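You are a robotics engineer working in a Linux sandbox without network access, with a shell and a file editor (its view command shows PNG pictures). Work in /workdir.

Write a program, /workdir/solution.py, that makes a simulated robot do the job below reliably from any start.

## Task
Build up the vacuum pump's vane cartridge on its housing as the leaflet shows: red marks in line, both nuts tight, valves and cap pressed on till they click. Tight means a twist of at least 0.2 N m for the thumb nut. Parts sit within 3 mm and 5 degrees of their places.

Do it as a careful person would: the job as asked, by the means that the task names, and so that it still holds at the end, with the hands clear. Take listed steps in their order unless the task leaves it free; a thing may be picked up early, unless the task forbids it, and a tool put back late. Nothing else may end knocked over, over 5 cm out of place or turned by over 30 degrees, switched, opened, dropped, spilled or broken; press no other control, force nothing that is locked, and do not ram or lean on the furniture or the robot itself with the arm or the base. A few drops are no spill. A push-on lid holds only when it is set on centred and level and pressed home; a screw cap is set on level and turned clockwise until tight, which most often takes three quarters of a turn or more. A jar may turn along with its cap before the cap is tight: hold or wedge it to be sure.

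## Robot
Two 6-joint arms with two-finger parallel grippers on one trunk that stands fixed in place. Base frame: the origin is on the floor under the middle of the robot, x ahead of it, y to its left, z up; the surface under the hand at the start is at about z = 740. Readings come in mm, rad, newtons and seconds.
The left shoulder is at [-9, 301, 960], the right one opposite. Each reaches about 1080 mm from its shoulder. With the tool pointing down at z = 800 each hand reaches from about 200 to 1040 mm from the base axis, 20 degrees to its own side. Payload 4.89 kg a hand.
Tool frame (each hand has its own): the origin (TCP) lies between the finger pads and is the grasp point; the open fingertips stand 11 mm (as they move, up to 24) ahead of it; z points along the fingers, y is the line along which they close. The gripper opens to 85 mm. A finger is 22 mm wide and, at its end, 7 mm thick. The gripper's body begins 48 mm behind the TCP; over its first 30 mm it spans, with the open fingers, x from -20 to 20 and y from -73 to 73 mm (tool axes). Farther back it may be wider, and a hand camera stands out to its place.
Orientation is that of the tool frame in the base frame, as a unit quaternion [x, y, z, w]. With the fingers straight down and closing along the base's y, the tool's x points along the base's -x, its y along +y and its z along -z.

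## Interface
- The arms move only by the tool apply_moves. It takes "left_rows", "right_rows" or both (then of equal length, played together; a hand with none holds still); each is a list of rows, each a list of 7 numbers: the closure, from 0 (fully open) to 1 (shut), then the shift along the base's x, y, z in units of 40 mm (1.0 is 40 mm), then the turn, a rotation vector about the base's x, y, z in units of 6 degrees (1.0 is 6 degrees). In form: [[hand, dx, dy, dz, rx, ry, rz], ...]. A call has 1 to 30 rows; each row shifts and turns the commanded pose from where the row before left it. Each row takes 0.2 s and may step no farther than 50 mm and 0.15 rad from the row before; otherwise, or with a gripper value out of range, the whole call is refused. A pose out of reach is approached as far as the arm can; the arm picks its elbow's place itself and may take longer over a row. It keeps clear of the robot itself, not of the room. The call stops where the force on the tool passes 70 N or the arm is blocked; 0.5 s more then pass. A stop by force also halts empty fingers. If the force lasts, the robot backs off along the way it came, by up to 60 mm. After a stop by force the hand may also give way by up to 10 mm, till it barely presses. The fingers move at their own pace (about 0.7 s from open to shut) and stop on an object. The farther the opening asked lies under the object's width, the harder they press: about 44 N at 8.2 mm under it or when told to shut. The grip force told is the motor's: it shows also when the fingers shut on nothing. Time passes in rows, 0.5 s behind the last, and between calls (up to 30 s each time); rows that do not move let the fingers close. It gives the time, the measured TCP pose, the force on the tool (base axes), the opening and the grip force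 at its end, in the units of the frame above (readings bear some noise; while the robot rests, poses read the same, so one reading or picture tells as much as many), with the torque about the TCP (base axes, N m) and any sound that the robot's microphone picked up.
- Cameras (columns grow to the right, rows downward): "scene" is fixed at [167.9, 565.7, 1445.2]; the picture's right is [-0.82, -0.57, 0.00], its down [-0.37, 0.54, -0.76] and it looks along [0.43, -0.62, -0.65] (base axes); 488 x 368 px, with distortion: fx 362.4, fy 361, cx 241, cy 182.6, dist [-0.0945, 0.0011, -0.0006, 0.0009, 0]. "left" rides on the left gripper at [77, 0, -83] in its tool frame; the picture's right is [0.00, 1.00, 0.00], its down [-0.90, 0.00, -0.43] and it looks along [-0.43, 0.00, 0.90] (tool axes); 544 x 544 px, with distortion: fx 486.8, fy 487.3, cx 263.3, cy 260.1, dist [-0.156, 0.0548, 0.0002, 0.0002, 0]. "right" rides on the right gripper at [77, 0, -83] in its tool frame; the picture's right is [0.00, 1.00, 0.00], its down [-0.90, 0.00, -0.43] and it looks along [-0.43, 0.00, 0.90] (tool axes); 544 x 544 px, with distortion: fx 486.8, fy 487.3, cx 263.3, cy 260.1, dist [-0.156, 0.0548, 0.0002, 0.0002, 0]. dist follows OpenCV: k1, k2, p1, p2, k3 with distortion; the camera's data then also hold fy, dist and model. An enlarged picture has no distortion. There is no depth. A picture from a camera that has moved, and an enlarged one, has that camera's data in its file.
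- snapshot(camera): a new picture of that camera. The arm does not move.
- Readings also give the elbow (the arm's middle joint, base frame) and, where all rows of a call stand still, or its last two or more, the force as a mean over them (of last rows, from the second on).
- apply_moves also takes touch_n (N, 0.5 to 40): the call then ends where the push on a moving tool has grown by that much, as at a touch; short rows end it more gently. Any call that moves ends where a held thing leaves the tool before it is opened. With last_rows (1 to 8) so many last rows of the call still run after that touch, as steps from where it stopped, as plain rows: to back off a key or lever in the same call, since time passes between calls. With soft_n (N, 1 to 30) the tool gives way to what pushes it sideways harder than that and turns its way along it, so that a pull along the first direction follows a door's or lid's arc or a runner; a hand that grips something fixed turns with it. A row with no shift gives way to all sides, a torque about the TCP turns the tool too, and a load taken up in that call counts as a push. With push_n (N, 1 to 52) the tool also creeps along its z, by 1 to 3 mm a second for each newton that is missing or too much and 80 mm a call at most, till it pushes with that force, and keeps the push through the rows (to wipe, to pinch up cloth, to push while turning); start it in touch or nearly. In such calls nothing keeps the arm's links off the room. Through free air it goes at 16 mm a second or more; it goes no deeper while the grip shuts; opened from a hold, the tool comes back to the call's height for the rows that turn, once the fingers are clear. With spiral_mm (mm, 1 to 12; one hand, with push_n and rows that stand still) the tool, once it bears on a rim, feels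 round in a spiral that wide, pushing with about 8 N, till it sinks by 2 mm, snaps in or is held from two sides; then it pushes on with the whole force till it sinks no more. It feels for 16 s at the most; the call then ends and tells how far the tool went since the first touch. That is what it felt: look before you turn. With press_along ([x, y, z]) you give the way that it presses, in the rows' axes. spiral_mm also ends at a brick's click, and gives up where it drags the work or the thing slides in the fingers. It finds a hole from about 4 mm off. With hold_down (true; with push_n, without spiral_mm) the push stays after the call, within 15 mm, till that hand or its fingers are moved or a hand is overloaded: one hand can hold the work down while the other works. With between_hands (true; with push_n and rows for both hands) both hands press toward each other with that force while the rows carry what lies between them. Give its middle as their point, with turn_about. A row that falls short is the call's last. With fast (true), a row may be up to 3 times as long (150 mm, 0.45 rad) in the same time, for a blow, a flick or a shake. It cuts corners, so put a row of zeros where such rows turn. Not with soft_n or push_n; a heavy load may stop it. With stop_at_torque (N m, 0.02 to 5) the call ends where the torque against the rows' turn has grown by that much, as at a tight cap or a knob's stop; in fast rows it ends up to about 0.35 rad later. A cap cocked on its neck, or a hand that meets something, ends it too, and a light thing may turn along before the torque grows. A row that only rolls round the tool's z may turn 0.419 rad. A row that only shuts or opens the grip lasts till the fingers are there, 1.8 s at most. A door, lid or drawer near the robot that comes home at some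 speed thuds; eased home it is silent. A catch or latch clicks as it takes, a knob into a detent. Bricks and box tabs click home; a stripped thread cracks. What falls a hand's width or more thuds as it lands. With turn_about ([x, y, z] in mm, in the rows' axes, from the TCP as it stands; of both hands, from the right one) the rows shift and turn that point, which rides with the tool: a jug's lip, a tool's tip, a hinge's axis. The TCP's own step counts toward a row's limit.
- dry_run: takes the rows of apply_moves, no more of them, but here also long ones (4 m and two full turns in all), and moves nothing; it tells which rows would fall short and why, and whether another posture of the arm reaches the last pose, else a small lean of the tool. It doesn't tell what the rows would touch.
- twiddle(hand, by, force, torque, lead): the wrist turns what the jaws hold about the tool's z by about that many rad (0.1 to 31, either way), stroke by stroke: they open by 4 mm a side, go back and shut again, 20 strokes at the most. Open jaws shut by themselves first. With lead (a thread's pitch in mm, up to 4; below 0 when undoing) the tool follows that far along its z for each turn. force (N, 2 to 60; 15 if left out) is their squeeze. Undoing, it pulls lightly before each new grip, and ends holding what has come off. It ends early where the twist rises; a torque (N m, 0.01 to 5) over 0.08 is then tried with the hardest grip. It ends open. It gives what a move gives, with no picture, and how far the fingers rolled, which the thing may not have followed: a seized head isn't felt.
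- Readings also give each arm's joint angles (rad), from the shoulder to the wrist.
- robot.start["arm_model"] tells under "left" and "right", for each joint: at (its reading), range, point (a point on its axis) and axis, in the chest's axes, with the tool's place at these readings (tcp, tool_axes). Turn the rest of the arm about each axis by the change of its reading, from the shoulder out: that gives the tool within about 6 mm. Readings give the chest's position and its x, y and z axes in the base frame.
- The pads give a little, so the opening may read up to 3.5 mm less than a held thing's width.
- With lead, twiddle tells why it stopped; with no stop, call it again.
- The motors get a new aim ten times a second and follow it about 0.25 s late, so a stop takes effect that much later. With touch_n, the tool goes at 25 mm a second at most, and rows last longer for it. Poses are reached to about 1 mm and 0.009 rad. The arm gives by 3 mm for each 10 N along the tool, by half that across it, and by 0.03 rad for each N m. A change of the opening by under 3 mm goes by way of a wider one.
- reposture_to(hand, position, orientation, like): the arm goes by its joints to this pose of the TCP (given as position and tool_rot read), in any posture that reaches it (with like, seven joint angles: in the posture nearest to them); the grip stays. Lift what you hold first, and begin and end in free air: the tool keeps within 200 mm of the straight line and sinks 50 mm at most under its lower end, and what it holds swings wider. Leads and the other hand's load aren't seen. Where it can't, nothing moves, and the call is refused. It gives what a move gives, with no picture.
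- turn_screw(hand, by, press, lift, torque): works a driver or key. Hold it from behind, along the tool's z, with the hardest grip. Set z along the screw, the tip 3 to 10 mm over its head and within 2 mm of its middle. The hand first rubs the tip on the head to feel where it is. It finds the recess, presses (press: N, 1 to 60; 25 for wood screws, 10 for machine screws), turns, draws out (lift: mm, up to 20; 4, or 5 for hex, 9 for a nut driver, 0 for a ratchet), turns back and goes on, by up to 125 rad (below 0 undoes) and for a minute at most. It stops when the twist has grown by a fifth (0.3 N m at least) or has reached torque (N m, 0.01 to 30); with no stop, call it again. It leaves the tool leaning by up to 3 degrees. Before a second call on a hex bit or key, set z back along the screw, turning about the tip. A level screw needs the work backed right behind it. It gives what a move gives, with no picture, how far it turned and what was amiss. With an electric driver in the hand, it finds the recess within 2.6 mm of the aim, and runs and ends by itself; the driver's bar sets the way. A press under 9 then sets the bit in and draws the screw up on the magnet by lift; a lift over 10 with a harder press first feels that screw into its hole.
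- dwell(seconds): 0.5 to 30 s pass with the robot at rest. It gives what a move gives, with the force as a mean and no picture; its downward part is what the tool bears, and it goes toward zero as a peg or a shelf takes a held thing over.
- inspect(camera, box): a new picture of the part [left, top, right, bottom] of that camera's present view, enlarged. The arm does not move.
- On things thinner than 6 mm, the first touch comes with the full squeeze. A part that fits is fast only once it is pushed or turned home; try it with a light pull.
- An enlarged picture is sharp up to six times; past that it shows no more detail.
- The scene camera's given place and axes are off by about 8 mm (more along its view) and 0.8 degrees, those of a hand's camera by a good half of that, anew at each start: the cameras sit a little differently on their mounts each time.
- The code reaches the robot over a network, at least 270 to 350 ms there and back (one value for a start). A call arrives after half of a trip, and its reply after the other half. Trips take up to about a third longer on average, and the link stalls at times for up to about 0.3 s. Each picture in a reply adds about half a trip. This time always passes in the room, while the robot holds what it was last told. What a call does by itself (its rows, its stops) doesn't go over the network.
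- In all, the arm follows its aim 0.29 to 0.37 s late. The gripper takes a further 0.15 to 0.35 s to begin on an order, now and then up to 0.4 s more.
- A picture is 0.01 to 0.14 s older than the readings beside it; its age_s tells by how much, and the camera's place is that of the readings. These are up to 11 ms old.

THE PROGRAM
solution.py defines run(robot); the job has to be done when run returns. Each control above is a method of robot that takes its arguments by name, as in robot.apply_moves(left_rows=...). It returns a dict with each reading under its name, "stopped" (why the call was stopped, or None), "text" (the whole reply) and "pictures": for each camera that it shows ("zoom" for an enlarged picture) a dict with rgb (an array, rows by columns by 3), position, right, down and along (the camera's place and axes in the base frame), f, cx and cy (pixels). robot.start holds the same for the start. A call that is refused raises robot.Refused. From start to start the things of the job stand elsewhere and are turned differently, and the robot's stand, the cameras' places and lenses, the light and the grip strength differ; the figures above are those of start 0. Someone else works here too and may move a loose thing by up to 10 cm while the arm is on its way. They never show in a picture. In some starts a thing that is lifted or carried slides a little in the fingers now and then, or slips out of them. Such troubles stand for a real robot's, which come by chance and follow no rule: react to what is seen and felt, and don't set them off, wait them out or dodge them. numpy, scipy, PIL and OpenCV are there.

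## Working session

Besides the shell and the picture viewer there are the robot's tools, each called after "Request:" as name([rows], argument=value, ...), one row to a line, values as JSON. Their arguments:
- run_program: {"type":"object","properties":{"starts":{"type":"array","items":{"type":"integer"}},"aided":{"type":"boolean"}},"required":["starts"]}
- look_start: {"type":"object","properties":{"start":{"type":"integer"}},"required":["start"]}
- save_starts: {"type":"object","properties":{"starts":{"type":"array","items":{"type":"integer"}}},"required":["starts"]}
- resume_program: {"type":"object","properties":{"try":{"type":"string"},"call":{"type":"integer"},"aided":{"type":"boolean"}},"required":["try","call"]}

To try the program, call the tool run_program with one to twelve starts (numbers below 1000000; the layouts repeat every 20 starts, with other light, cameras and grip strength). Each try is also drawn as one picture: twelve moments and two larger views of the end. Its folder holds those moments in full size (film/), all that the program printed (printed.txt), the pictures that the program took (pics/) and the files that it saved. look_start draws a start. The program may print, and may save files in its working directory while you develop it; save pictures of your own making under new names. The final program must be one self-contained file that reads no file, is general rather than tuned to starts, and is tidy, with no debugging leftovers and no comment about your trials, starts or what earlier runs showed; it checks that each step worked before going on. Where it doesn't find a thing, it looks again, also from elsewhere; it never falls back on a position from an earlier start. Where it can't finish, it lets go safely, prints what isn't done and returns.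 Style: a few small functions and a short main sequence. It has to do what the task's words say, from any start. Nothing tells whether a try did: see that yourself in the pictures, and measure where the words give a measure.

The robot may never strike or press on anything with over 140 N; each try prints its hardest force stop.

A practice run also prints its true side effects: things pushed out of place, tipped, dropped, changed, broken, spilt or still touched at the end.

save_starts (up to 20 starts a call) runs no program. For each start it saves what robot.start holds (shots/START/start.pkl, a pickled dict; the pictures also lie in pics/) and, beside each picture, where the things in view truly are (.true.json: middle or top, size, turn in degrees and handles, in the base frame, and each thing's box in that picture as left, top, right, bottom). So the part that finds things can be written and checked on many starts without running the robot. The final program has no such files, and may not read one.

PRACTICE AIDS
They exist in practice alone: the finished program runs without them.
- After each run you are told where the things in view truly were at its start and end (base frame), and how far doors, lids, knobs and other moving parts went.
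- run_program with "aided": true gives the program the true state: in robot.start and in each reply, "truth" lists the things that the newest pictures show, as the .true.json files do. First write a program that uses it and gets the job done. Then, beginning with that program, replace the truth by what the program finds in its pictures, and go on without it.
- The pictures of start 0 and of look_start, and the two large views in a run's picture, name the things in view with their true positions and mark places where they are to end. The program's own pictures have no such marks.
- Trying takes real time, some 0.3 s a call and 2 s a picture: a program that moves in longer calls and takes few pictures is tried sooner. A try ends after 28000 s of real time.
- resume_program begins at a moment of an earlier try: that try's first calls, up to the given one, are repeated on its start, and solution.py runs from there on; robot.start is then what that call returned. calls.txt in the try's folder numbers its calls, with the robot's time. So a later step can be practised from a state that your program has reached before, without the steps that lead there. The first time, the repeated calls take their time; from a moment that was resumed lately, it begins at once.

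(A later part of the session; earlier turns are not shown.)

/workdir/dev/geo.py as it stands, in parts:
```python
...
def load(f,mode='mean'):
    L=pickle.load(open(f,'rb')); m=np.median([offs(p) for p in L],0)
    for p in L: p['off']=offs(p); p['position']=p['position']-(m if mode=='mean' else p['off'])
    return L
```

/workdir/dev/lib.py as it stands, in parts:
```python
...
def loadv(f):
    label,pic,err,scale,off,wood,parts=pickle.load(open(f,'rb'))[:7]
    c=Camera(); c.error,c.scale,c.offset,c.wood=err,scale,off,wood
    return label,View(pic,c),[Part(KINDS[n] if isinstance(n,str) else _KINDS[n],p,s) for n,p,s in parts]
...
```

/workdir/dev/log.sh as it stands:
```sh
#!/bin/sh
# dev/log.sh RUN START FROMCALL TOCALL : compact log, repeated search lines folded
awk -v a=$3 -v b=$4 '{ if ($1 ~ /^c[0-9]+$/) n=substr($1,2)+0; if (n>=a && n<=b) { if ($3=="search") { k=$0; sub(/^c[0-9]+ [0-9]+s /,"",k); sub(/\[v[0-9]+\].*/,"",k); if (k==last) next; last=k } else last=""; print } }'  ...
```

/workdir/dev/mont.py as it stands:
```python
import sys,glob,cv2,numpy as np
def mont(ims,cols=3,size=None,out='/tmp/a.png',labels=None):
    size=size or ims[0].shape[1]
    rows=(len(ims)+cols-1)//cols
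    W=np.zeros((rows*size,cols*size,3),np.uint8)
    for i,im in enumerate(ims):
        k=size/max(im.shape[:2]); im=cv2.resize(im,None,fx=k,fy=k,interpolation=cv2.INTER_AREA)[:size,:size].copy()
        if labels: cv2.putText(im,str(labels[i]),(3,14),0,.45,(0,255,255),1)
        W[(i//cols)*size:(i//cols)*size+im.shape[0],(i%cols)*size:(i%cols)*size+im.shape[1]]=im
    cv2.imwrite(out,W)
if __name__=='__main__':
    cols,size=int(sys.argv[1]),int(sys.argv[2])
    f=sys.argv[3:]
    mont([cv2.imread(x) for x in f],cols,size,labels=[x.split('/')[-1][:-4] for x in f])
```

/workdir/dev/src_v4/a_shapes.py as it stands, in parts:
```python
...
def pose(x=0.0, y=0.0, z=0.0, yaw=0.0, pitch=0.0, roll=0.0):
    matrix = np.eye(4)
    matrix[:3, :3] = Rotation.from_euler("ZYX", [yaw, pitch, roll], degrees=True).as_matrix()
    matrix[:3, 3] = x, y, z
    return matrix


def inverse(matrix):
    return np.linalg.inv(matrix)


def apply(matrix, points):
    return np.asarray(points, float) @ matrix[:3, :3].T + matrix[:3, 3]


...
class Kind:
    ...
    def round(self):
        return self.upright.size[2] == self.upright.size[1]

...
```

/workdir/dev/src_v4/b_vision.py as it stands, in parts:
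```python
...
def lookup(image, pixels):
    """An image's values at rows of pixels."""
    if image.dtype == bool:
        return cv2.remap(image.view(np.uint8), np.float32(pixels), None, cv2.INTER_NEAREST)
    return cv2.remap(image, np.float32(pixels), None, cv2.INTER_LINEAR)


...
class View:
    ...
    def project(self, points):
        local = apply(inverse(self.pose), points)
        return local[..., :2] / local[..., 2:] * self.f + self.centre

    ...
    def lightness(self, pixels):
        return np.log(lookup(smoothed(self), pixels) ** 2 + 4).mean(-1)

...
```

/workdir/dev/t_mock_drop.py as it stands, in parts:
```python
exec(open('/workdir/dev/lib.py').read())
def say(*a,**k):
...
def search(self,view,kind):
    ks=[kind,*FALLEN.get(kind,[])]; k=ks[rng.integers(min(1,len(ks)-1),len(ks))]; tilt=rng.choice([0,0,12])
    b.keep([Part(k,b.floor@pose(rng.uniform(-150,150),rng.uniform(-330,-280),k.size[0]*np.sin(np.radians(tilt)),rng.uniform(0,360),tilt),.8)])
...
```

```bash
cd /workdir && dev/log.sh 016 118 230 520 190
```

```text
c230 503s wiggled [-0.11 -0.41 5.87] [ 0.07 -0.41 -0.21] 
c231 510s wiggled [-0.21 -0.41 5.97] [ 0.15 -0.33 -0.38] 
c232 517s wiggled [-0.21 -0.41 5.97] [ 0.07 -0.09 -0.22] 
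c236 525s check short vane False [ 0.26 0.05 -0.01] 0.54 0.37 [v29] T:[([716.0, -95.0, 833.0], 52), ([682.0, -119.0, 760.0], 0)]
c238 528s search short vane [((6.25, 1.95, 0.5, 15.6), ([ 855., -322., 739.]), 0.67)] [] [v30] T:[([716.0, -95.0, 833.0], 52), ([682.0, -119.0, 760.0], 0)]
c239 528s search short vane [((6.25, 1.95, 0.5, 15.6), ([ 855., -322., 739.]), 0.67)] [v31] T:[([716.0, -95.0, 833.0], 52), ([682.0, -119.0, 760.0], 0)]
c241 534s search short vane [((6.25, 1.95, 0.5, 15.6), ([ 855., -322., 739.]), 0.67)] [] [v32] T:[([716.0, -95.0, 833.0], 52), ([682.0, -119.0, 760.0], 0)]
c248 552s search short vane [((6.25, 1.95, 0.5, 15.6), ([ 855., -322., 739.]), 0.67)] [[697.0, 353.0, 744.0], [576.0, 349.0, 744.0]] [v35] T:[([716.0, -95.0, 833.0], 52), ([682.0, -119.0, 76
c252 556s search short vane [((6.25, 1.95, 0.5, 15.6), ([ 855., -322., 739.]), 0.67)] [[699.0, 354.0, 744.0], [577.0, 350.0, 744.0]] [v36] T:[([682.0, -119.0, 760.0], 0)]
c260 572s postures [(-3, 0.38, 17), (-4, 0.33, 0), (3, 0.39, 0)] 
c260 572s colour [0.0, 0.0, 0.0] 0.00 
c260 572s examined short vane [590.82 350.67 744.49] 11.12 12.50 [593.23 359.23 745.74] 0 0.00 [e260] T:[([682.0, -119.0, 760.0], 0)]
c263 584s search short vane [((6.25, 1.95, 0.5, 15.6), ([ 855., -322., 739.]), 0.67)] [] [v37] T:[([716.0, -95.0, 833.0], 52), ([682.0, -119.0, 760.0], 0)]
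c264 584s search short vane [((6.25, 1.95, 0.5, 15.6), ([ 855., -322., 739.]), 0.67)] [v38] T:[([716.0, -95.0, 833.0], 52), ([682.0, -119.0, 760.0], 0)]
c266 592s search short vane [((6.25, 1.95, 0.5, 15.6), ([ 855., -322., 739.]), 0.67)] [[734.0, -179.0, 744.0], [707.0, -179.0, 744.0]] [v39] T:[([716.0, -95.0, 833.0], 52), ([682.0, -119.0, 
c269 592s search short vane [((6.25, 1.95, 0.5, 15.6), ([ 682., -119., 751.]), 0.79), ((6.25, 1.95, 0.5, 15.6), ([ 855., -322., 739.]), 0.67)] [v40] T:[([716.0, -95.0, 833.0], 52), ([682.0, 
c275 612s postures [(58, 0.89, 0), (18, 0.59, 4), (50, 0.83, 0)] 
c275 612s colour [0.96, 0.04, 0.88] 0.00 
c275 612s examined short vane [ 682.29 -119.3 759.29] 8 15.60 [ 682.32 -118.8 759.29] 0 0.84 [e275] T:[([716.0, -95.0, 833.0], 52), ([682.0, -119.0, 760.0], 0)]
c275 612s plan (6.25, 1.95, 0.5, 15.6) [ 682.32 -118.8 751.49] 117.88 right None None 
there is no room to take the short vane
c275 612s recover [ 683.2 -141.4 906.3] 85.30 
c279 649s check short vane False [-0.14 0. 0.11] 0.17 0.44 [v41] T:[([716.0, -95.0, 833.0], 52), ([682.0, -119.0, 760.0], 0)]
c281 652s search short vane [((6.25, 1.95, 0.5, 15.6), ([ 855., -322., 739.]), 0.67)] [] [v42] T:[([716.0, -95.0, 833.0], 52), ([682.0, -119.0, 760.0], 0)]
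c282 652s search short vane [((6.25, 1.95, 0.5, 15.6), ([ 855., -322., 739.]), 0.67)] [v43] T:[([716.0, -95.0, 833.0], 52), ([682.0, -119.0, 760.0], 0)]
c284 660s search short vane [((6.25, 1.95, 0.5, 15.6), ([ 855., -322., 739.]), 0.67)] [] [v44] T:[([716.0, -95.0, 833.0], 52), ([682.0, -119.0, 760.0], 0)]
c285 660s search short vane [((6.25, 1.95, 0.5, 15.6), ([ 855., -322., 739.]), 0.67)] [v45] T:[([716.0, -95.0, 833.0], 52), ([682.0, -119.0, 760.0], 0)]
c287 668s search short vane [((6.25, 1.95, 0.5, 15.6), ([ 855., -322., 739.]), 0.67)] [[712.0, -180.0, 744.0]] [v46] T:[([716.0, -95.0, 833.0], 52), ([682.0, -119.0, 760.0], 0)]
c289 668s search short vane [((7.8, 1.95, 0.5, 12.5), ([ 682., -119., 751.]), 0.74), ((6.25, 1.95, 0.5, 15.6), ([ 855., -322., 739.]), 0.67)] [v47] T:[([716.0, -95.0, 833.0], 52), ([682.0, -
c295 688s postures [(55, 0.85, 0), (16, 0.55, 0), (46, 0.77, 0)] 
c295 688s colour [1.0, 0.58, 0.88] 0.00 
c295 688s examined short vane [ 682.2 -119.15 757.74] 8 15.60 [ 682.28 -118.82 759.29] 0 0.80 [e295] T:[([716.0, -95.0, 833.0], 52), ([682.0, -119.0, 760.0], 0)]
c295 688s plan (6.25, 1.95, 0.5, 15.6) [ 682.28 -118.82 751.49] 117.77 right None None 
there is no room to take the short vane
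c295 688s recover [ 681.9 -141.4 905.6] 85.30 
c299 725s check short vane False [-0.1 0.02 0.09] 0.01 0.45 [v48] T:[([716.0, -95.0, 833.0], 52), ([682.0, -119.0, 760.0], 0)]
c301 728s search short vane [((6.25, 1.95, 0.5, 15.6), ([ 855., -322., 739.]), 0.67)] [] [v49] T:[([716.0, -95.0, 833.0], 52), ([682.0, -119.0, 760.0], 0)]
c302 728s search short vane [((6.25, 1.95, 0.5, 15.6), ([ 855., -322., 739.]), 0.67)] [v50] T:[([716.0, -95.0, 833.0], 52), ([682.0, -119.0, 760.0], 0)]
c304 734s search short vane [((6.25, 1.95, 0.5, 15.6), ([ 855., -322., 739.]), 0.67)] [] [v51] T:[([716.0, -95.0, 833.0], 52), ([682.0, -119.0, 760.0], 0)]
c305 734s search short vane [((6.25, 1.95, 0.5, 15.6), ([ 855., -322., 739.]), 0.67)] [v52] T:[([716.0, -95.0, 833.0], 52), ([682.0, -119.0, 760.0], 0)]
c307 742s search short vane [((6.25, 1.95, 0.5, 15.6), ([ 855., -322., 739.]), 0.67)] [[712.0, -180.0, 744.0]] [v53] T:[([716.0, -95.0, 833.0], 52), ([682.0, -119.0, 760.0], 0)]
c309 742s search short vane [((6.25, 1.95, 0.5, 15.6), ([ 855., -322., 739.]), 0.67)] [v54] T:[([716.0, -95.0, 833.0], 52), ([682.0, -119.0, 760.0], 0)]
c311 752s search short vane [((6.25, 1.95, 0.5, 15.6), ([ 855., -322., 739.]), 0.67)] [] [v55] T:[([716.0, -95.0, 833.0], 52), ([682.0, -119.0, 760.0], 0)]
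c312 752s search short vane [((6.25, 1.95, 0.5, 15.6), ([ 855., -322., 739.]), 0.67), ((7.8, 1.95, 0.5, 12.5), ([717., -93., 829.]), 0.58)] [v56] T:[([716.0, -95.0, 833.0], 52), ([682.0, -11
c318 766s postures [(31, 0.68, 0), (11, 0.42, 0), (27, 0.64, 0)] 
c318 766s colour [0.58, 0.92, 1.0] 0.00 
c318 766s examined short vane [716.9 -92.86 835.74] 8 15.60 [716.1 -98.21 837.29] 0 0.63 [e318] T:[([716.0, -95.0, 833.0], 52), ([682.0, -119.0, 760.0], 0)]
c318 766s plan (6.25, 1.95, 0.5, 15.6) [716.1 -98.21 829.49] 94.71 right plain direct 
c320 774s look short vane 15.60 right [716.1 -98.21 829.49] [ 0.36 -0.27 0. ] 0.74 [v57]
c323 780s gripped 3.90 room 0.84 grip [ 6. 0. 31.11] 0 16.90 slip [0.32 0.53 0.7 ] 
c325 781s in hand 3.90 [1.48 0.24 0.37] [0.31 0.21 0.09] 0.55 [1.31 0.29 3.99] [-0.02 -5.62 0.13] 0.64 [v58]
c327 786s off by [-0.15 -0.33 0.28] [0.16 0. 0.05] 
c328 788s lowered 8.13 
c329 794s wiggled [-0.06 -0.32 8.43] [-0.57 -0.08 -0.03] 
c330 801s wiggled [-0.06 0.28 7.53] [-0.32 -0. -0.27] 
c331 808s wiggled [0.04 0.38 6.63] [ 0. -0.16 -0.44] 
c334 811s in hand 3.90 [-0.79 0.42 -0.27] [-0.14 -0.03 0.02] 0.48 [-1.42 -0.26 6.68] [-0.07 -6.5 1.12] 0.54 [v59]
c337 817s off by [0.37 0.09 0.22] [-0.16 0.32 0.05] 
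c338 819s lowered 6.93 
c339 826s wiggled [ 0.44 -0.62 3.83] [-0.49 0.32 0.05] 
c340 832s wiggled [0.34 0.08 3.33] [-0.08 0.24 -0.11] 
c341 839s wiggled [0.34 0.48 2.53] [ 0.08 0.4 -0.03] 
c345 847s check short vane False [0.96 0.2 2.7 ] 0.16 0.65 [v60] T:[([716.0, -94.0, 822.0], 0), ([682.0, -119.0, 760.0], 0)]
c345 847s slot -2.1085632 
c345 847s rotor [0.24 0.38] -0.19 
c345 847s == step 9 short vane 
c351 861s postures [(8, 0.51, 29), (14, 0.48, 0), (8, 0.39, 0)] 
c351 861s colour [0.0, 0.42, 0.17] 0.33 
c351 861s examined short vane [ 855.36 -321.71 747.29] 8 3.90 [ 850.93 -313.12 741.44] 0 0.52 [e351] T:[([716.0, -94.0, 822.0], 0), ([682.0, -119.0, 760.0], 0)]
the short vane is no longer there
c351 861s recover [ 759.7 -343.7 904.4] 85.10 
c355 875s search short vane [] [[722.0, -389.0, 744.0], [857.0, -322.0, 744.0]] [v61] T:[]
c358 875s search short vane [] [v62] T:[]
c360 881s search short vane [] [] [v63] T:[([716.0, -94.0, 822.0], 0), ([682.0, -119.0, 760.0], 0)]
c361 881s search short vane [] [v64] T:[([716.0, -94.0, 822.0], 0), ([682.0, -119.0, 760.0], 0)]
c363 888s search short vane [] [[745.0, -178.0, 744.0], [722.0, -178.0, 744.0]] [v65] T:[([716.0, -94.0, 822.0], 0), ([682.0, -119.0, 760.0], 0)]
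c366 888s search short vane [((6.25, 1.95, 0.5, 15.6), ([ 682., -119., 751.]), 0.84)] [v66] T:[([716.0, -94.0, 822.0], 0), ([682.0, -119.0, 760.0], 0)]
c372 908s postures [(55, 0.85, 0), (17, 0.59, 7), (41, 0.76, 0)] 
c372 908s colour [0.96, 0.0, 0.83] 0.00 
c372 908s examined short vane [ 682.1 -119.11 759.29] 8 15.60 [ 682.41 -118.92 759.29] 0 0.80 [e372] T:[([716.0, -94.0, 822.0], 0), ([682.0, -119.0, 760.0], 0)]
c372 908s plan (6.25, 1.95, 0.5, 15.6) [ 682.41 -118.92 751.49] -61.39 right None None 
there is no room to take the short vane
c372 908s recover [ 682.9 -140.8 905.2] 85.10 
c376 945s check short vane False [-0.19 0.01 0.72] 0.18 0.73 [v67] T:[([716.0, -94.0, 822.0], 0), ([682.0, -119.0, 760.0], 0)]
c376 945s slot -1.0361946 
c378 948s search short vane [] [] [v68] T:[([716.0, -94.0, 822.0], 0), ([682.0, -119.0, 760.0], 0)]
c379 948s search short vane [] [v69] T:[([716.0, -94.0, 822.0], 0), ([682.0, -119.0, 760.0], 0)]
c381 956s search short vane [] [[569.0, -266.0, 744.0]] [v70] T:[([716.0, -94.0, 822.0], 0), ([682.0, -119.0, 760.0], 0)]
c388 971s postures [(13, 0.5, 0), (13, 0.47, 0), (17, 0.6, 31)] 
c388 971s colour [0.71, 0.75, 0.33] 0.75 
c388 971s examined short vane [ 570.28 -267.41 744.49] 11.12 12.50 [ 569.41 -268.27 745.85] 31 0.74 [e388] T:[([716.0, -94.0, 822.0], 0), ([682.0, -119.0, 760.0], 0)]
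c394 993s postures [(12, 0.49, 0), (17, 0.5, 0), (16, 0.58, 39)] 
c394 993s colour [0.79, 0.79, 0.54] 0.88 
c394 993s examined short vane [ 569.41 -268.27 745.85] 8 3.90 [ 569.43 -268.15 741.44] 0 0.67 [e394] T:[([716.0, -94.0, 822.0], 0), ([682.0, -119.0, 760.0], 0)]
c394 993s plan (7.8, 6.25, 0.5, 3.9) [ 569.43 -268.15 739.49] -179.94 right turn ((0.0), (-120.0)) 
c398 1016s gripped 2.10 room 3.60 grip [-8.2 0. 28.72] 55 25.50 slip [0.4 0.35 0.26] 
the fingers missed the short vane
c398 1016s recover [ 588.8 -268.8 762.6] 2.10 
c402 1023s search short vane [] [] [v71] T:[]
c403 1023s search short vane [] [v72] T:[]
c405 1027s search short vane [] [[421.0, -245.0, 744.0]] [v73] T:[]
c407 1027s search short vane [] [v74] T:[]
c409 1034s search short vane [] [] [v75] T:[([716.0, -94.0, 822.0], 0), ([682.0, -119.0, 760.0], 0)]
c414 1045s search short vane [] [v78] T:[([716.0, -94.0, 822.0], 0), ([682.0, -119.0, 760.0], 0)]
c416 1052s search short vane [] [[746.0, -179.0, 744.0], [722.0, -179.0, 744.0]] [v79] T:[([716.0, -94.0, 822.0], 0), ([682.0, -119.0, 760.0], 0)]
c419 1052s search short vane [((6.25, 1.95, 0.5, 15.6), ([ 682., -119., 751.]), 0.79)] [v80] T:[([716.0, -94.0, 822.0], 0), ([682.0, -119.0, 760.0], 0)]
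c425 1072s postures [(54, 0.83, 0), (18, 0.57, 0), (43, 0.76, 0)] 
c425 1072s colour [1.0, 0.04, 0.88] 0.00 
c425 1072s examined short vane [ 682.17 -118.94 759.29] 8 15.60 [ 682.26 -119.02 759.29] 0 0.78 [e425] T:[([716.0, -94.0, 822.0], 0), ([682.0, -119.0, 760.0], 0)]
c425 1072s plan (6.25, 1.95, 0.5, 15.6) [ 682.26 -119.02 751.49] -62.12 right None None 
there is no room to take the short vane
c425 1072s recover [ 682.9 -140.8 904.3] 84.80 
c429 1109s check short vane False [-0.29 0.06 0.48] -0.03 0.77 [v81] T:[([716.0, -94.0, 822.0], 0), ([682.0, -119.0, 760.0], 0)]
c429 1109s slot -1.052784 
c431 1112s search short vane [] [] [v82] T:[([716.0, -94.0, 822.0], 0), ([682.0, -119.0, 760.0], 0)]
c432 1112s search short vane [] [v83] T:[([716.0, -94.0, 822.0], 0), ([682.0, -119.0, 760.0], 0)]
c434 1118s search short vane [] [] [v84] T:[([716.0, -94.0, 822.0], 0), ([682.0, -119.0, 760.0], 0)]
c435 1118s search short vane [] [v85] T:[([716.0, -94.0, 822.0], 0), ([682.0, -119.0, 760.0], 0)]
c437 1126s search short vane [] [[711.0, -179.0, 744.0]] [v86] T:[([716.0, -94.0, 822.0], 0), ([682.0, -119.0, 760.0], 0)]
c439 1126s search short vane [] [v87] T:[([716.0, -94.0, 822.0], 0), ([682.0, -119.0, 760.0], 0)]
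c441 1136s search short vane [] [] [v88] T:[([716.0, -94.0, 822.0], 0), ([682.0, -119.0, 760.0], 0)]
c442 1136s search short vane [] [v89] T:[([716.0, -94.0, 822.0], 0), ([682.0, -119.0, 760.0], 0)]
c444 1144s search short vane [] [] [v90] T:[([716.0, -94.0, 822.0], 0), ([682.0, -119.0, 760.0], 0)]
c445 1144s search short vane [] [v91] T:[([716.0, -94.0, 822.0], 0), ([682.0, -119.0, 760.0], 0)]
c447 1152s search short vane [] [[746.0, -179.0, 744.0], [723.0, -179.0, 744.0]] [v92] T:[([716.0, -94.0, 822.0], 0), ([682.0, -119.0, 760.0], 0)]
c450 1152s search short vane [] [v93] T:[([716.0, -94.0, 822.0], 0), ([682.0, -119.0, 760.0], 0)]
c452 1163s search short vane [] [] [v94] T:[([716.0, -94.0, 822.0], 0), ([682.0, -119.0, 760.0], 0)]
c453 1163s search short vane [] [v95] T:[([716.0, -94.0, 822.0], 0), ([682.0, -119.0, 760.0], 0)]
c455 1171s search short vane [] [] [v96] T:[([716.0, -94.0, 822.0], 0), ([682.0, -119.0, 760.0], 0)]
c456 1171s search short vane [] [v97] T:[([716.0, -94.0, 822.0], 0), ([682.0, -119.0, 760.0], 0)]
c458 1179s search short vane [] [] [v98] T:[([716.0, -94.0, 822.0], 0), ([682.0, -119.0, 760.0], 0)]
c463 1187s search short vane [] [v101] T:[]
c465 1191s search short vane [((6.25, 1.95, 0.5, 15.6), ([ 856., -322., 739.]), 0.67)] [] [v102] T:[([682.0, -119.0, 760.0], 0)]
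c471 1205s postures [(7, 0.49, 28), (12, 0.48, 0), (7, 0.41, 0)] 
c471 1205s colour [0.0, 0.33, 0.12] 0.00 
c471 1205s examined short vane [ 856.19 -321.9 747.29] 8 3.90 [ 852.22 -313.47 741.44] 0 0.00 [e471] T:[([682.0, -119.0, 760.0], 0)]
the short vane is no longer there
c471 1205s recover [ 759. -342.5 905.2] 84.80 
c475 1217s search short vane [] [[722.0, -390.0, 744.0]] [v103] T:[]
c477 1217s search short vane [] [v104] T:[]
c479 1222s search short vane [] [] [v105] T:[([716.0, -94.0, 822.0], 0), ([682.0, -119.0, 760.0], 0)]
c480 1222s search short vane [] [v106] T:[([716.0, -94.0, 822.0], 0), ([682.0, -119.0, 760.0], 0)]
c482 1230s search short vane [] [[711.0, -180.0, 744.0]] [v107] T:[([716.0, -94.0, 822.0], 0), ([682.0, -119.0, 760.0], 0)]
c484 1230s search short vane [] [v108] T:[([716.0, -94.0, 822.0], 0), ([682.0, -119.0, 760.0], 0)]
c486 1241s search short vane [] [] [v109] T:[([716.0, -94.0, 822.0], 0), ([682.0, -119.0, 760.0], 0)]
c487 1241s search short vane [] [v110] T:[([716.0, -94.0, 822.0], 0), ([682.0, -119.0, 760.0], 0)]
c489 1248s search short vane [] [] [v111] T:[([716.0, -94.0, 822.0], 0), ([682.0, -119.0, 760.0], 0)]
c490 1248s search short vane [] [v112] T:[([716.0, -94.0, 822.0], 0), ([682.0, -119.0, 760.0], 0)]
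c492 1256s search short vane [] [[747.0, -179.0, 744.0], [724.0, -179.0, 744.0]] [v113] T:[([716.0, -94.0, 822.0], 0), ([682.0, -119.0, 760.0], 0)]
c495 1256s search short vane [] [v114] T:[([716.0, -94.0, 822.0], 0), ([682.0, -119.0, 760.0], 0)]
c497 1268s search short vane [] [] [v115] T:[([716.0, -94.0, 822.0], 0), ([682.0, -119.0, 760.0], 0)]
c498 1268s search short vane [] [v116] T:[([716.0, -94.0, 822.0], 0), ([682.0, -119.0, 760.0], 0)]
c500 1279s search short vane [] [] [v117] T:[([716.0, -94.0, 822.0], 0), ([682.0, -119.0, 760.0], 0)]
c501 1279s search short vane [] [v118] T:[([716.0, -94.0, 822.0], 0), ([682.0, -119.0, 760.0], 0)]
c503 1288s search short vane [] [] [v119] T:[([716.0, -94.0, 822.0], 0), ([682.0, -119.0, 760.0], 0)]
c508 1296s search short vane [] [v122] T:[]
c510 1301s search short vane [] [] [v123] T:[([682.0, -119.0, 760.0], 0)]
c511 1301s search short vane [] [v124] T:[([682.0, -119.0, 760.0], 0)]
c513 1306s search short vane [] [] [v125] T:[([716.0, -94.0, 822.0], 0), ([682.0, -119.0, 760.0], 0)]
c516 1311s search short vane [] [v127] T:[([716.0, -94.0, 822.0], 0), ([682.0, -119.0, 760.0], 0)]
c519 1320s search short vane [] [] [v129] T:[([716.0, -94.0, 822.0], 0), ([682.0, -119.0, 760.0], 0)]
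c520 1320s search short vane [] [v130] T:[([716.0, -94.0, 822.0], 0), ([682.0, -119.0, 760.0], 0)]
```

```bash
cd /workdir && for s in 101 109 118; do echo == $s; grep -E " parts |plan.*15.6|drag" runs/016_start$s/printed.txt | sed -e 's/  */ /g' | cut -c1-900 | head -5; done; python3 dev/mont.py 3 420 runs/016_start118/v040.jpg runs/016_start118/v102.jpg runs/016_start118/v061.jpg runs/016_start118/v028.jpg runs/016_start118/v029.jpg runs/016_start118/v060.jpg
```

```text
== 101
c48 82s parts [('dowel pin', 763, -224, 1.0), ('dowel pin', 763, -296, 1.0), ('exhaust valve', 637, 6, 0.95), ('exhaust valve', 690, -159, 0.95), ('tall rotor', 696, 191, 0.93), ('short rotor', 714, 270, 0.93), ('tall stator', 624, 95, 0.91), ('tall vane', 727, -205, 0.9), ('tall vane', 727, -241, 0.9), ('middle plate', 745, 74, 0.89), ('end cover', 596, -80, 0.87), ('short stator', 599, 207, 0.84), ('shaft seal', 510, 51, 0.82), ('bearing cap', 565, 7, 0.82), ('spacer collar', 494, 147, 0.8), ('spacer collar', 801, -130, 0.79), ('thumb nut', 584, -355, 0.76), ('thumb nut', 450, -382, 0.72), ('short vane', 648, -221, 0.72), ('short vane', 711, -120, 0.69)] 
c217 527s plan (6.25, 1.95, 0.5, 15.6) [ 711.29 -120.69 752.19] 86.91 right plain direct 
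c232 562s plan (6.25, 1.95, 0.5, 15.6) [ 650.65 -222.3 740.19] 39.38 right plain direct 
== 109
c48 84s parts [('dowel pin', 763, -224, 1.0), ('dowel pin', 762, -296, 1.0), ('tall rotor', 567, 282, 0.97), ('exhaust valve', 626, -164, 0.95), ('exhaust valve', 683, 22, 0.95), ('bearing cap', 796, -171, 0.93), ('shaft seal', 664, -186, 0.93), ('short rotor', 520, 177, 0.92), ('tall vane', 727, -206, 0.9), ('tall vane', 727, -242, 0.9), ('middle plate', 725, 119, 0.89), ('short stator', 811, 292, 0.87), ('tall stator', 597, -75, 0.84), ('short vane', 677, -23, 0.81), ('thumb nut', 855, -365, 0.78), ('end cover', 483, -187, 0.75), ('spacer collar', 472, -297, 0.73), ('thumb nut', 789, -358, 0.72), ('spacer collar', 682, -335, 0.7), ('short vane', 509, -438, 0.67), ('exhaust valve', 578, 381, 0.37)] 
c205 498s plan (6.25, 1.95, 0.5, 15.6) [677.87 -23.89 751.58] 155.06 right plain (np.float64(0.0), np.float64(-120.0)) 
c220 536s plan (6.25, 1.95, 0.5, 15.6) [595.26 -59.59 739.58] 20.05 right plain direct 
c236 569s plan (6.25, 1.95, 0.5, 15.6) [ 509.8 -438.21 739.58] 147.41 right plain direct 
== 118
c48 82s parts [('dowel pin', 764, -272, 1.0), ('dowel pin', 764, -344, 1.0), ('bearing cap', 791, -75, 0.95), ('short rotor', 554, 134, 0.93), ('exhaust valve', 694, -267, 0.93), ('exhaust valve', 685, -224, 0.92), ('tall stator', 750, 41, 0.92), ('short stator', 482, -74, 0.91), ('tall vane', 728, -254, 0.9), ('tall vane', 728, -290, 0.9), ('tall rotor', 682, 129, 0.89), ('end cover', 383, -21, 0.88), ('middle plate', 785, 276, 0.87), ('thumb nut', 860, -403, 0.83), ('short vane', 516, -194, 0.83), ('shaft seal', 577, -448, 0.81), ('spacer collar', 780, -182, 0.79), ('spacer collar', 568, -265, 0.78), ('thumb nut', 424, -231, 0.72), ('short vane', 855, -321, 0.67)] 
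c218 475s plan (6.25, 1.95, 0.5, 15.6) [ 517.11 -194.09 739.49] -4.80 right plain direct 
c275 612s plan (6.25, 1.95, 0.5, 15.6) [ 682.32 -118.8 751.49] 117.88 right None None 
c295 688s plan (6.25, 1.95, 0.5, 15.6) [ 682.28 -118.82 751.49] 117.77 right None None 
c318 766s plan (6.25, 1.95, 0.5, 15.6) [716.1 -98.21 829.49] 94.71 right plain direct 
```

View /tmp/a.png

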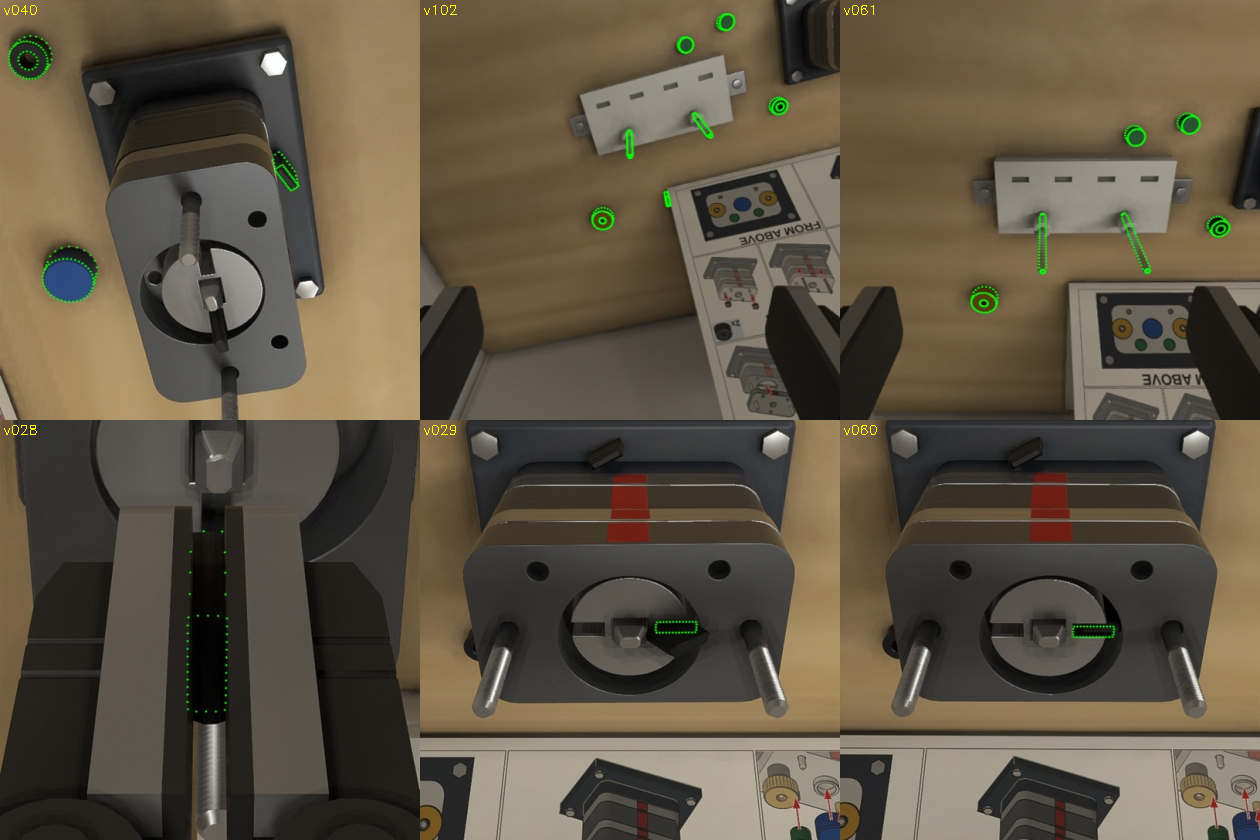

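```bash
cd /workdir && export OMP_NUM_THREADS=1 OPENBLAS_NUM_THREADS=1 && ls runs | tr '\n' ' ' && cat > dev/t_slot.py <<'E'
exec(open('/workdir/dev/lib.py').read())
import re
rows=[]
for f in sorted(glob.glob('runs/01[2-9]_*/printed.txt')+glob.glob('runs/02*_*/printed.txt')):
    for l in open(f):
        m=re.search(r'check short vane (\w+) .* ([\d.]+) \[v(\d+)\](.*)',l)
        if m: rows.append((f[:-12],m[1],float(m[2]),int(m[3]),m[4]))
print(len(rows))
ims=[]
for d,felt,score,n,T in rows:
    label,view,parts=loadv(f'{d}/v{n:03d}.pkl')
    seat=parts[1].pose
    xs=np.arange(-40,40,0.33); ys=np.arange(14,-14,-0.33)
    sgn=1
    # centre on the shaft: which slot?
    best=None
    P=np.array([[(x,y,15.6) for x in xs] for y in ys])
    im=lookup(view.rgb,view.project(apply(seat,P)))[...,::-1].copy()
    im=np.uint8(255*(im/255.)**0.6)
    cv2.putText(im,f'{d[5:8]}:{d[14:]} v{n} {felt[0]} {score:.2f}',(2,10),0,.35,(0,255,255),1)
    ims.append(im)
W=6
while len(ims)%W: ims.append(ims[0]*0)
cv2.imwrite('/tmp/a.png',np.vstack([np.hstack(ims[i:i+W]) for i in range(0,len(ims),W)]))
E
python3 dev/t_slot.py
```

```text
002_start0 003_start0 004_start0 005_start0 006_start0 007_start1 007_start2 007_start3 007_start4 008_start10 008_start11 008_start12 008_start13 008_start14 008_start15 008_start16 008_start5 008_start6 008_start7 008_start8 008_start9 009_start0 010_start0 010_start16 011_start16 012_start0 013_start21 013_start22 013_start23 013_start24 013_start25 013_start26 013_start27 013_start29 013_start30 013_start32 013_start33 013_start35 014_start41 014_start42 014_start44 014_start46 014_start47 014_start50 014_start52 014_start53 014_start55 014_start58 014_start59 015_start60 015_start61 015_start63 015_start65 015_start68 015_start69 015_start70 015_start71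 015_start73 015_start76 015_start77 015_start78 016_start100 016_start101 016_start102 016_start103 016_start104 016_start107 016_start109 016_start110 016_start112 016_start113 016_start115 016_start118 39
```

View /tmp/a.png

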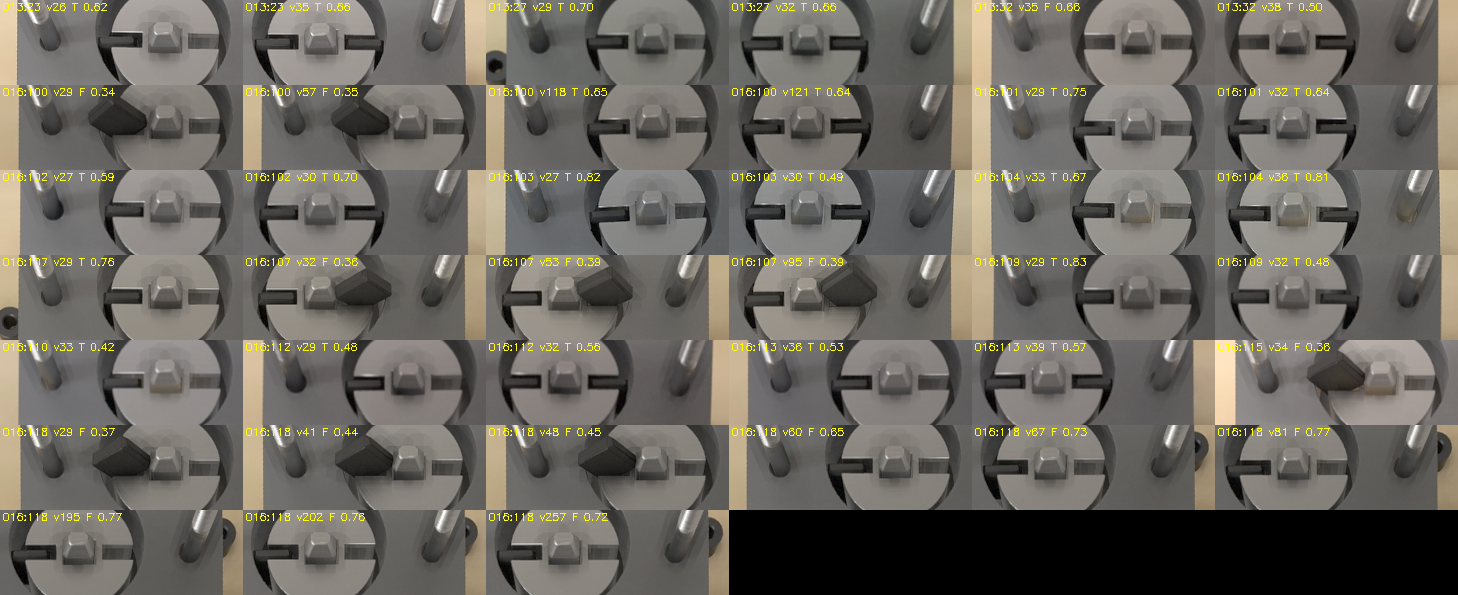

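```bash
cd /workdir && export OMP_NUM_THREADS=1 OPENBLAS_NUM_THREADS=1 && cat > dev/t_slot2.py <<'E'
exec(open('/workdir/dev/lib.py').read())
import re
rows=[]
for f in sorted(glob.glob('runs/01[2-9]_*/printed.txt')+glob.glob('runs/02*_*/printed.txt')):
    for l in open(f):
        m=re.search(r'check short vane (\w+) .* ([\d.]+) \[v(\d+)\](.*)',l)
        if m: rows.append((f[:-12],m[1],float(m[2]),int(m[3]),m[4]))
out=[]
for d,felt,score,n,T in rows:
    label,view,parts=loadv(f'{d}/v{n:03d}.pkl')
    rec=pickle.load(open(f'{d}/v{n:03d}.pkl','rb'))
    if len(rec)<8 or not rec[7]: continue
    truth=rec[7]
    seat=parts[1].pose
    rot=[t for t in truth if t['name']=='short rotor'][0]['centre']
    s=np.sign(apply(inverse(seat),np.array(rot,float))[0])
    for k,st in enumerate((seat,seat@pose(28.8*s))):
        V=[t for t in truth if t['name']=='short vane' and np.hypot(*(np.array(t['centre'][:2])-st[:2,3]))<9 and t['centre'][2]>800]
        lab='empty' if not V else 'home' if V[0]['centre'][2]<825 else 'tilt'
        ss=s if k==0 else -s   # towards the shaft
        L=lambda xs,ys: view.lightness(view.project(apply(st,np.array([[(x*ss,y,15.6) for y in ys] for x in xs]))))
        xs=np.linspace(-1,4,11)
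        across=L(np.linspace(-2,2,9),np.linspace(-6,6,49))
        old=np.median(across.min(1))-(np.median(across[:,[0,-1]])+view.camera.wood[2])/2
        inner=L(xs,np.linspace(-1.5,1.5,13)); a=L(xs,np.linspace(4,7,4)); b=L(xs,np.linspace(-7,-4,4))
        wide=L(xs,np.linspace(-3,3,25))
        top=max(np.median(a),np.median(b))
        out.append((lab,d[5:8]+':'+d[14:],n,k,old,inner.mean()-top,np.median(wide.min(1))-top,wide.mean()-top,inner.mean()-view.camera.wood[2],np.median(wide.min(1))-view.camera.wood[2],abs(np.median(a)-np.median(b))))
for lab in ('home','empty','tilt'):
    A=np.array([o[4:] for o in out if o[0]==lab]); print(lab,len(A)); print(np.percentile(A,[0,10,50,90,100],axis=0).round(2))
for o in out:
    if o[0]=='home' and o[4]>-1.8: print(o[:4],np.array(o[4:]).round(2))
E
python3 dev/t_slot2.py
```

```text
home 42
[[-2.58 -1.58 -2.49 -1.31 -1.87 -2.79  0.01]
 [-2.42 -1.54 -2.3  -1.27 -1.76 -2.52  0.02]
 [-2.14 -1.41 -2.06 -1.17 -1.57 -2.13  0.04]
 [-1.8  -1.34 -1.78 -1.08 -1.4  -1.87  0.06]
 [-1.39 -1.2  -1.48 -0.84 -1.22 -1.51  0.08]]
empty 27
[[-1.4  -1.28 -1.32 -0.94 -1.52 -1.55  0.02]
 [-1.18 -1.1  -1.17 -0.81 -1.33 -1.38  0.03]
 [-1.05 -0.98 -1.01 -0.71 -1.13 -1.17  0.03]
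 [-1.   -0.91 -0.98 -0.66 -1.   -1.06  0.04]
 [-0.95 -0.81 -0.91 -0.61 -0.97 -1.05  0.05]]
tilt 9
[[-1.81 -1.44 -1.75 -1.29 -2.06 -2.4   0.22]
 [-1.75 -1.29 -1.63 -1.19 -2.03 -2.38  0.34]
 [-1.65 -1.12 -1.53 -1.11 -1.92 -2.3   0.86]
 [-1.53 -0.95 -1.37 -0.94 -1.71 -2.15  0.95]
 [-1.47 -0.85 -1.23 -0.83 -1.65 -2.1   1.12]]
('home', '016:107', 29, 0) [-1.75 -1.41 -1.83 -1.14 -1.45 -1.87  0.04]
('home', '016:107', 95, 1) [-1.69 -1.36 -1.73 -1.12 -1.33 -1.71  0.04]
('home', '016:109', 32, 0) [-1.78 -1.36 -1.74 -1.   -1.47 -1.85  0.04]
('home', '016:110', 33, 0) [-1.39 -1.2  -1.48 -0.84 -1.22 -1.51  0.02]
```

```bash
cd /workdir && dev/log.sh 016 113 48 260 230 | grep -v "off by"
```

```text
c48 82s left housing [715.82 -59.98 779.44] -90.13 0.80 
c48 82s parts [('dowel pin', 763, -224, 1.0), ('dowel pin', 763, -296, 1.0), ('tall rotor', 557, 254, 0.96), ('short rotor', 674, 294, 0.95), ('bearing cap', 796, -410, 0.92), ('middle plate', 777, 85, 0.91), ('tall stator', 501, 
c48 82s == step 0 shaft seal 
c51 120s plan (11, 11, 11, 8) [ 583.39 -127.94 739.98] -0.00 right plain direct 
c53 124s look shaft seal 8 right [ 583.39 -127.94 739.98] [0.38 0.2 0. ] 0.91 [v1]
c57 130s gripped 22.00 room 5.50 grip [ 0. -0. 27.54] 0 35 slip [-0.19 -0.21 0.68] 
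c59 134s in hand 22.00 [-0.26 0.03 -0.56] [ 0.39 -0.7 -0.04] 0.77 [1.15 0.03 3.9 ] [ 0.17 -2.42 0.07] 0.55 [v2]
c63 144s lowered 1.17 
c67 150s tamped 6.67 
c68 157s wiggled 0.27 
c71 162s check shaft seal True [-0.09 -0.33 -0.39] 0.00 0.55 [v3] T:[([716.0, -60.0, 775.0], 0)]
c71 162s rotor [0. 0.] -0.00 
c71 162s == step 1 tall rotor 
c74 170s plan (17.7, 17.7, 17.7, 23.8) [557.72 254.77 739.98] 12.94 left plain direct 
c76 173s look tall rotor 23.80 left [557.72 254.77 739.98] [0.42 0.43 0. ] 0.00 [v4]
the tall rotor is not where it seemed to be
c76 173s recover [556.5 253.5 809.4] 48.30 
c80 179s search tall rotor [((17.7, 17.7, 17.7, 23.8), ([540., 162., 740.]), 0.84)] [] [v5] T:[([541.0, 161.0, 752.0], 0)]
c86 193s postures [(119, 0.83, 0), (-7, 0.36, 46)] 
c86 193s colour [0.56, 0.66, 0.59] 0.66 
c86 193s examined tall rotor [539.55 161.51 751.88] 8 23.80 [540.38 161.42 751.88] 0 0.97 [e86] T:[([541.0, 161.0, 752.0], 0)]
c86 193s plan (17.7, 17.7, 17.7, 23.8) [540.38 161.42 739.98] 34.52 left plain direct 
c88 204s look tall rotor 23.80 left [540.38 161.42 739.98] [0.65 0.11 0. ] 0.76 [v6]
c91 209s gripped 35.40 room 6.00 grip [ 0. 0. 34.93] 0 48.40 slip [-0.37 -0.14 0.23] 
c93 215s in hand 35.40 [ 0.27 0.18 -0.93] [-0.18 0.09 0.25] 0.78 [ 0.46 0.15 -1.15] [-0.11 0.18 0.36] 0.77 [v7]
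c95 224s lowered -0.10 
c99 232s check tall rotor True [-0.29 -1.01 1.97] -0.13 0.75 [v8] T:[([716.0, -60.0, 792.0], 0)]
c99 232s rotor [-0.08 0.02] -0.11 
c99 232s == step 2 tall stator 
c102 241s plan (48.0, 29.0, 11.0, 24.0) [502.44 -17.44 739.98] 5.16 right plain direct 
c104 244s look tall stator 24.00 right [502.44 -17.44 739.98] [0.29 0.01 0. ] 0.54 [v9]
c107 250s gripped 58.00 room 6.00 grip [ 0. 0. 27.68] 0 71.00 slip [ 0.17 -0.19 -0.26] 
c108 253s ! apply_moves stopped in row 10 (right hand): the held thing left the tool; the commanded pose is now the measured one [] 
the tall stator has left the fingers
c108 253s recover [547.2 -26.3 908.5] 48.60 
c112 258s search tall stator [((48.0, 29.0, 11.0, 24.0), ([494., 27., 740.]), 0.88)] [] [v10] T:[([494.0, 27.0, 752.0], 0)]
c118 273s postures [(211, 0.75, 0)] 
c118 273s colour [0.65, 0.68, 0.6] 0.68 
c118 273s examined tall stator [493.76 27.25 751.98] 8 24.00 [494.41 27.27 751.98] 0 0.87 [e118] T:[([494.0, 27.0, 752.0], 0)]
c118 273s plan (48.0, 29.0, 11.0, 24.0) [494.41 27.27 739.98] 54.96 right plain direct 
c120 281s look tall stator 24.00 right [494.41 27.27 739.98] [-0.21 0.39 0. ] 0.67 [v11]
c123 287s gripped 58.10 room 6.00 grip [ 0. 0. 27.68] 0 71.00 slip [-0.52 -0.22 0.34] 
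c125 293s in hand 58.10 [ 0.51 0.12 -0.5 ] [ 0.05 0.01 -0.03] 0.78 [ 0.61 0.12 -0.6 ] [ 0.03 0.08 -0.05] 0.79 [v12]
c127 298s lowered 63.00 
c128 305s wiggled [-0.21 0.06 27.6 ] [-0. -0.16 -0.1 ] 
c129 312s wiggled [-0.31 -0.24 0.1 ] [ 0.08 0.08 -0.34] 
c133 320s check tall stator True [-0.17 -0.63 0.65] -0.18 0.72 [v13] T:[([716.0, -60.0, 792.0], 0)]
c133 320s rotor [-0.05 -0.25] -0.14 
c133 320s == step 3 tall vane 
c135 326s plan (6.25, 1.95, 0.5, 23.6) [ 727.89 -206.26 751.98] -90.06 right plain direct 
c137 331s look tall vane 23.60 right [ 727.89 -206.26 751.98] [-0.12 0.43 0. ] 0.84 [v14]
c140 336s gripped 4.10 room 2.21 grip [ 4. -0. 35.61] 0 16.90 slip [ 0.03 -0.01 0.71] 
c142 339s in hand 4.10 [-0.56 -0.45 0.16] [-0.24 -1.2 0.97] 0.47 [-2.4 -0.49 3.23] [-0.32 -0.67 1.23] 0.52 [v15]
c144 346s lowered -0.86 
c148 354s check tall vane True [-0.38 0.03 -0.45] 0.05 0.57 [v16] T:[([716.0, -45.0, 792.0], 0), ([728.0, -242.0, 764.0], 0)]
c148 354s rotor [-0.14 -0.27] -0.06 
c148 354s == step 4 tall vane 
c150 359s plan (6.25, 1.95, 0.5, 23.6) [ 727.85 -242.26 751.98] -90.06 right plain direct 
c152 364s look tall vane 23.60 right [ 727.85 -242.26 751.98] [-0.1 0.44 0. ] 0.81 [v17]
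c155 369s gripped 3.90 room 1.87 grip [-4. -0. 35.61] 0 16.90 slip [-0.16 0.21 -0.59] 
c157 372s in hand 3.90 [-0.5 -0.81 -0.06] [ 0.08 -0.41 0.72] 0.57 [-1.14 -0.83 4.55] [-0. 4.31 0.82] 0.57 [v18]
c159 379s lowered -0.76 
c163 387s check tall vane True [ 0.47 -0.17 -0.14] 0.39 0.54 [v19] T:[([716.0, -45.0, 792.0], 0), ([715.0, -75.0, 792.0], 0)]
c163 387s rotor [-0.04 -0.2 ] -0.31 
c163 387s == step 5 middle plate 
c165 391s plan (48.0, 29.0, 11.0, 10.0) [778.15 85.86 739.98] 171.77 right plain direct 
c167 394s look middle plate 10.00 right [778.15 85.86 739.98] [0.81 0.22 0. ] 0.59 [v20]
c170 399s gripped 58.00 room 6.00 grip [ 0. -0. 21.68] 0 71.00 slip [ 0.34 0.74 -0.06] 
c171 403s ! apply_moves stopped in row 15 (right hand): the held thing left the tool; the commanded pose is now the measured one [] 
the middle plate has left the fingers
c171 403s recover [737.5 16.6 907. ] 48.30 
c175 408s search middle plate [((48.0, 29.0, 11.0, 10.0), ([712., 58., 740.]), 0.67)] [] [v21] T:[([711.0, 58.0, 747.0], 176)]
c181 423s postures [(167, 0.79, 4)] 
c181 423s colour [0.88, 1.0, 0.88] 1.00 
c181 423s examined middle plate [711.64 58.31 744.98] 8 10.00 [710.94 57.99 747.43] 4 0.99 [e181] T:[([711.0, 58.0, 747.0], 176)]
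c181 423s plan (48.0, 29.0, 11.0, 10.0) [711.15 57.72 742.44] 38.95 right plain ((-60.0), (-165.0)) 
c185 437s gripped 58.30 room 6.00 grip [36. 0. 25.68] 0 71.00 slip [-0.37 0.57 -0.52] 
c187 441s in hand 58.30 [-0.16 0.27 0.69] [-0.1 -0.88 0.2 ] 0.77 [-0.18 0.26 0.74] [-0.1 -0.99 0.2 ] 0.77 [v22]
c189 447s lowered 0.76 
c197 464s postures [(233, 0.79, 0)] 
c197 464s colour [0.75, 0.96, 0.75] 0.96 
c197 464s examined middle plate [551.08 0.2 744.98] 8 10.00 [551.68 1.16 744.98] 0 0.98 [e197] T:[([552.0, 1.0, 745.0], 180)]
c197 464s plan (48.0, 29.0, 11.0, 10.0) [551.68 1.16 739.98] 29.29 right plain direct 
c199 472s look middle plate 10.00 right [551.68 1.16 739.98] [0.03 0.26 0. ] 0.56 [v23]
c202 478s gripped 58.10 room 6.00 grip [ 0. 0. 21.68] 0 71.00 slip [-0.26 0.5 -0.06] 
c204 483s in hand 58.10 [ 0.39 0.06 -0.65] [ 0.11 0.11 -0.17] 0.77 [ 0.54 0.07 -0.84] [ 0.08 0.25 -0.18] 0.79 [v24]
c207 492s lowered -0.10 
c211 500s check middle plate True [-0.51 -0.58 0.53] -0.14 0.74 [v25] T:[([716.0, -60.0, 809.0], 180)]
c211 500s rotor [-0.04 -0.2 ] -0.31 
c211 500s == step 6 short rotor 
c214 507s plan (17.7, 17.7, 17.7, 15.8) [674.76 295.04 739.98] 103.78 left plain direct 
c216 511s look short rotor 15.80 left [674.76 295.04 739.98] [ 1.05 -0.2 0. ] 0.77 [v26]
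c219 516s gripped 35.30 room 6.00 grip [ 0. -0. 26.93] 0 48.40 slip [ 0.19 -1.04 0.03] 
c221 521s in hand 35.30 [ 0.09 0.04 -0.72] [0.03 0.42 0.16] 0.85 [ 0.28 0.03 -0.93] [0.04 0.61 0.08] 0.85 [v27]
c224 528s lowered 0.00 
c228 534s check short rotor True [ 0.15 -0.81 1.92] -0.19 0.90 [v28] T:[([716.0, -60.0, 822.0], 0)]
c228 534s rotor [0.06 0.4 ] -0.19 
c228 534s == step 7 short stator 
c230 539s plan (48.0, 29.0, 11.0, 16.0) [653.48 126.78 739.98] -65.15 left plain direct 
c232 542s look short stator 16.00 left [653.48 126.78 739.98] [-0.07 -0.63 0. ] 0.68 [v29]
c235 548s gripped 57.80 room 6.00 grip [ 0. 0. 22.68] 0 71.00 slip [ 0.14 -0.35 0.38] 
c237 552s in hand 57.80 [ 0.06 -0.01 -0.68] [ 0.32 -0.03 -0.04] 0.78 [ 0.16 -0.02 -0.81] [ 0.31 0.07 -0.06] 0.79 [v30]
c239 559s lowered 0.20 
c243 566s check short stator True [-0.67 -0.26 0.55] 0.04 0.76 [v31] T:[([716.0, -60.0, 822.0], 0)]
c243 566s rotor [-0.26 0.03] -0.21 
c243 566s == step 8 short vane 
c246 575s search short vane [((6.25, 1.95, 0.5, 15.6), ([ 498., -405., 740.]), 0.65)] [[715.0, 18.0, 745.0], [774.0, -132.0, 745.0]] [v32] T:[([717.0, 19.0, 742.0], 90), ([499.0, -404.0, 748.0], 0)]
c254 591s postures [(14, 0.56, 52), (51, 0.85, 0), (30, 0.74, 67)] 
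c254 591s colour [1.0, 1.0, 0.54] 1.00 
c254 591s examined short vane [715.3 18.51 744.98] 11.12 3.90 [716.39 19.49 741.93] 0 1.05 [e254] T:[([717.0, 19.0, 742.0], 90), ([499.0, -404.0, 748.0], 0)]
c260 613s postures [(13, 0.56, 45), (51, 0.85, 0), (22, 0.64, 66)] 
c260 613s colour [1.0, 1.0, 0.62] 1.00 
c260 613s examined short vane [716.39 19.49 741.93] 8 3.90 [716.42 19.7 741.93] 0 1.05 [e260] T:[([717.0, 19.0, 742.0], 90), ([499.0, -404.0, 748.0], 0)]
c260 613s plan (7.8, 6.25, 0.5, 3.9) [716.42 19.7 739.98] -103.23 left turn ((0.0), (-120.0)) 
```

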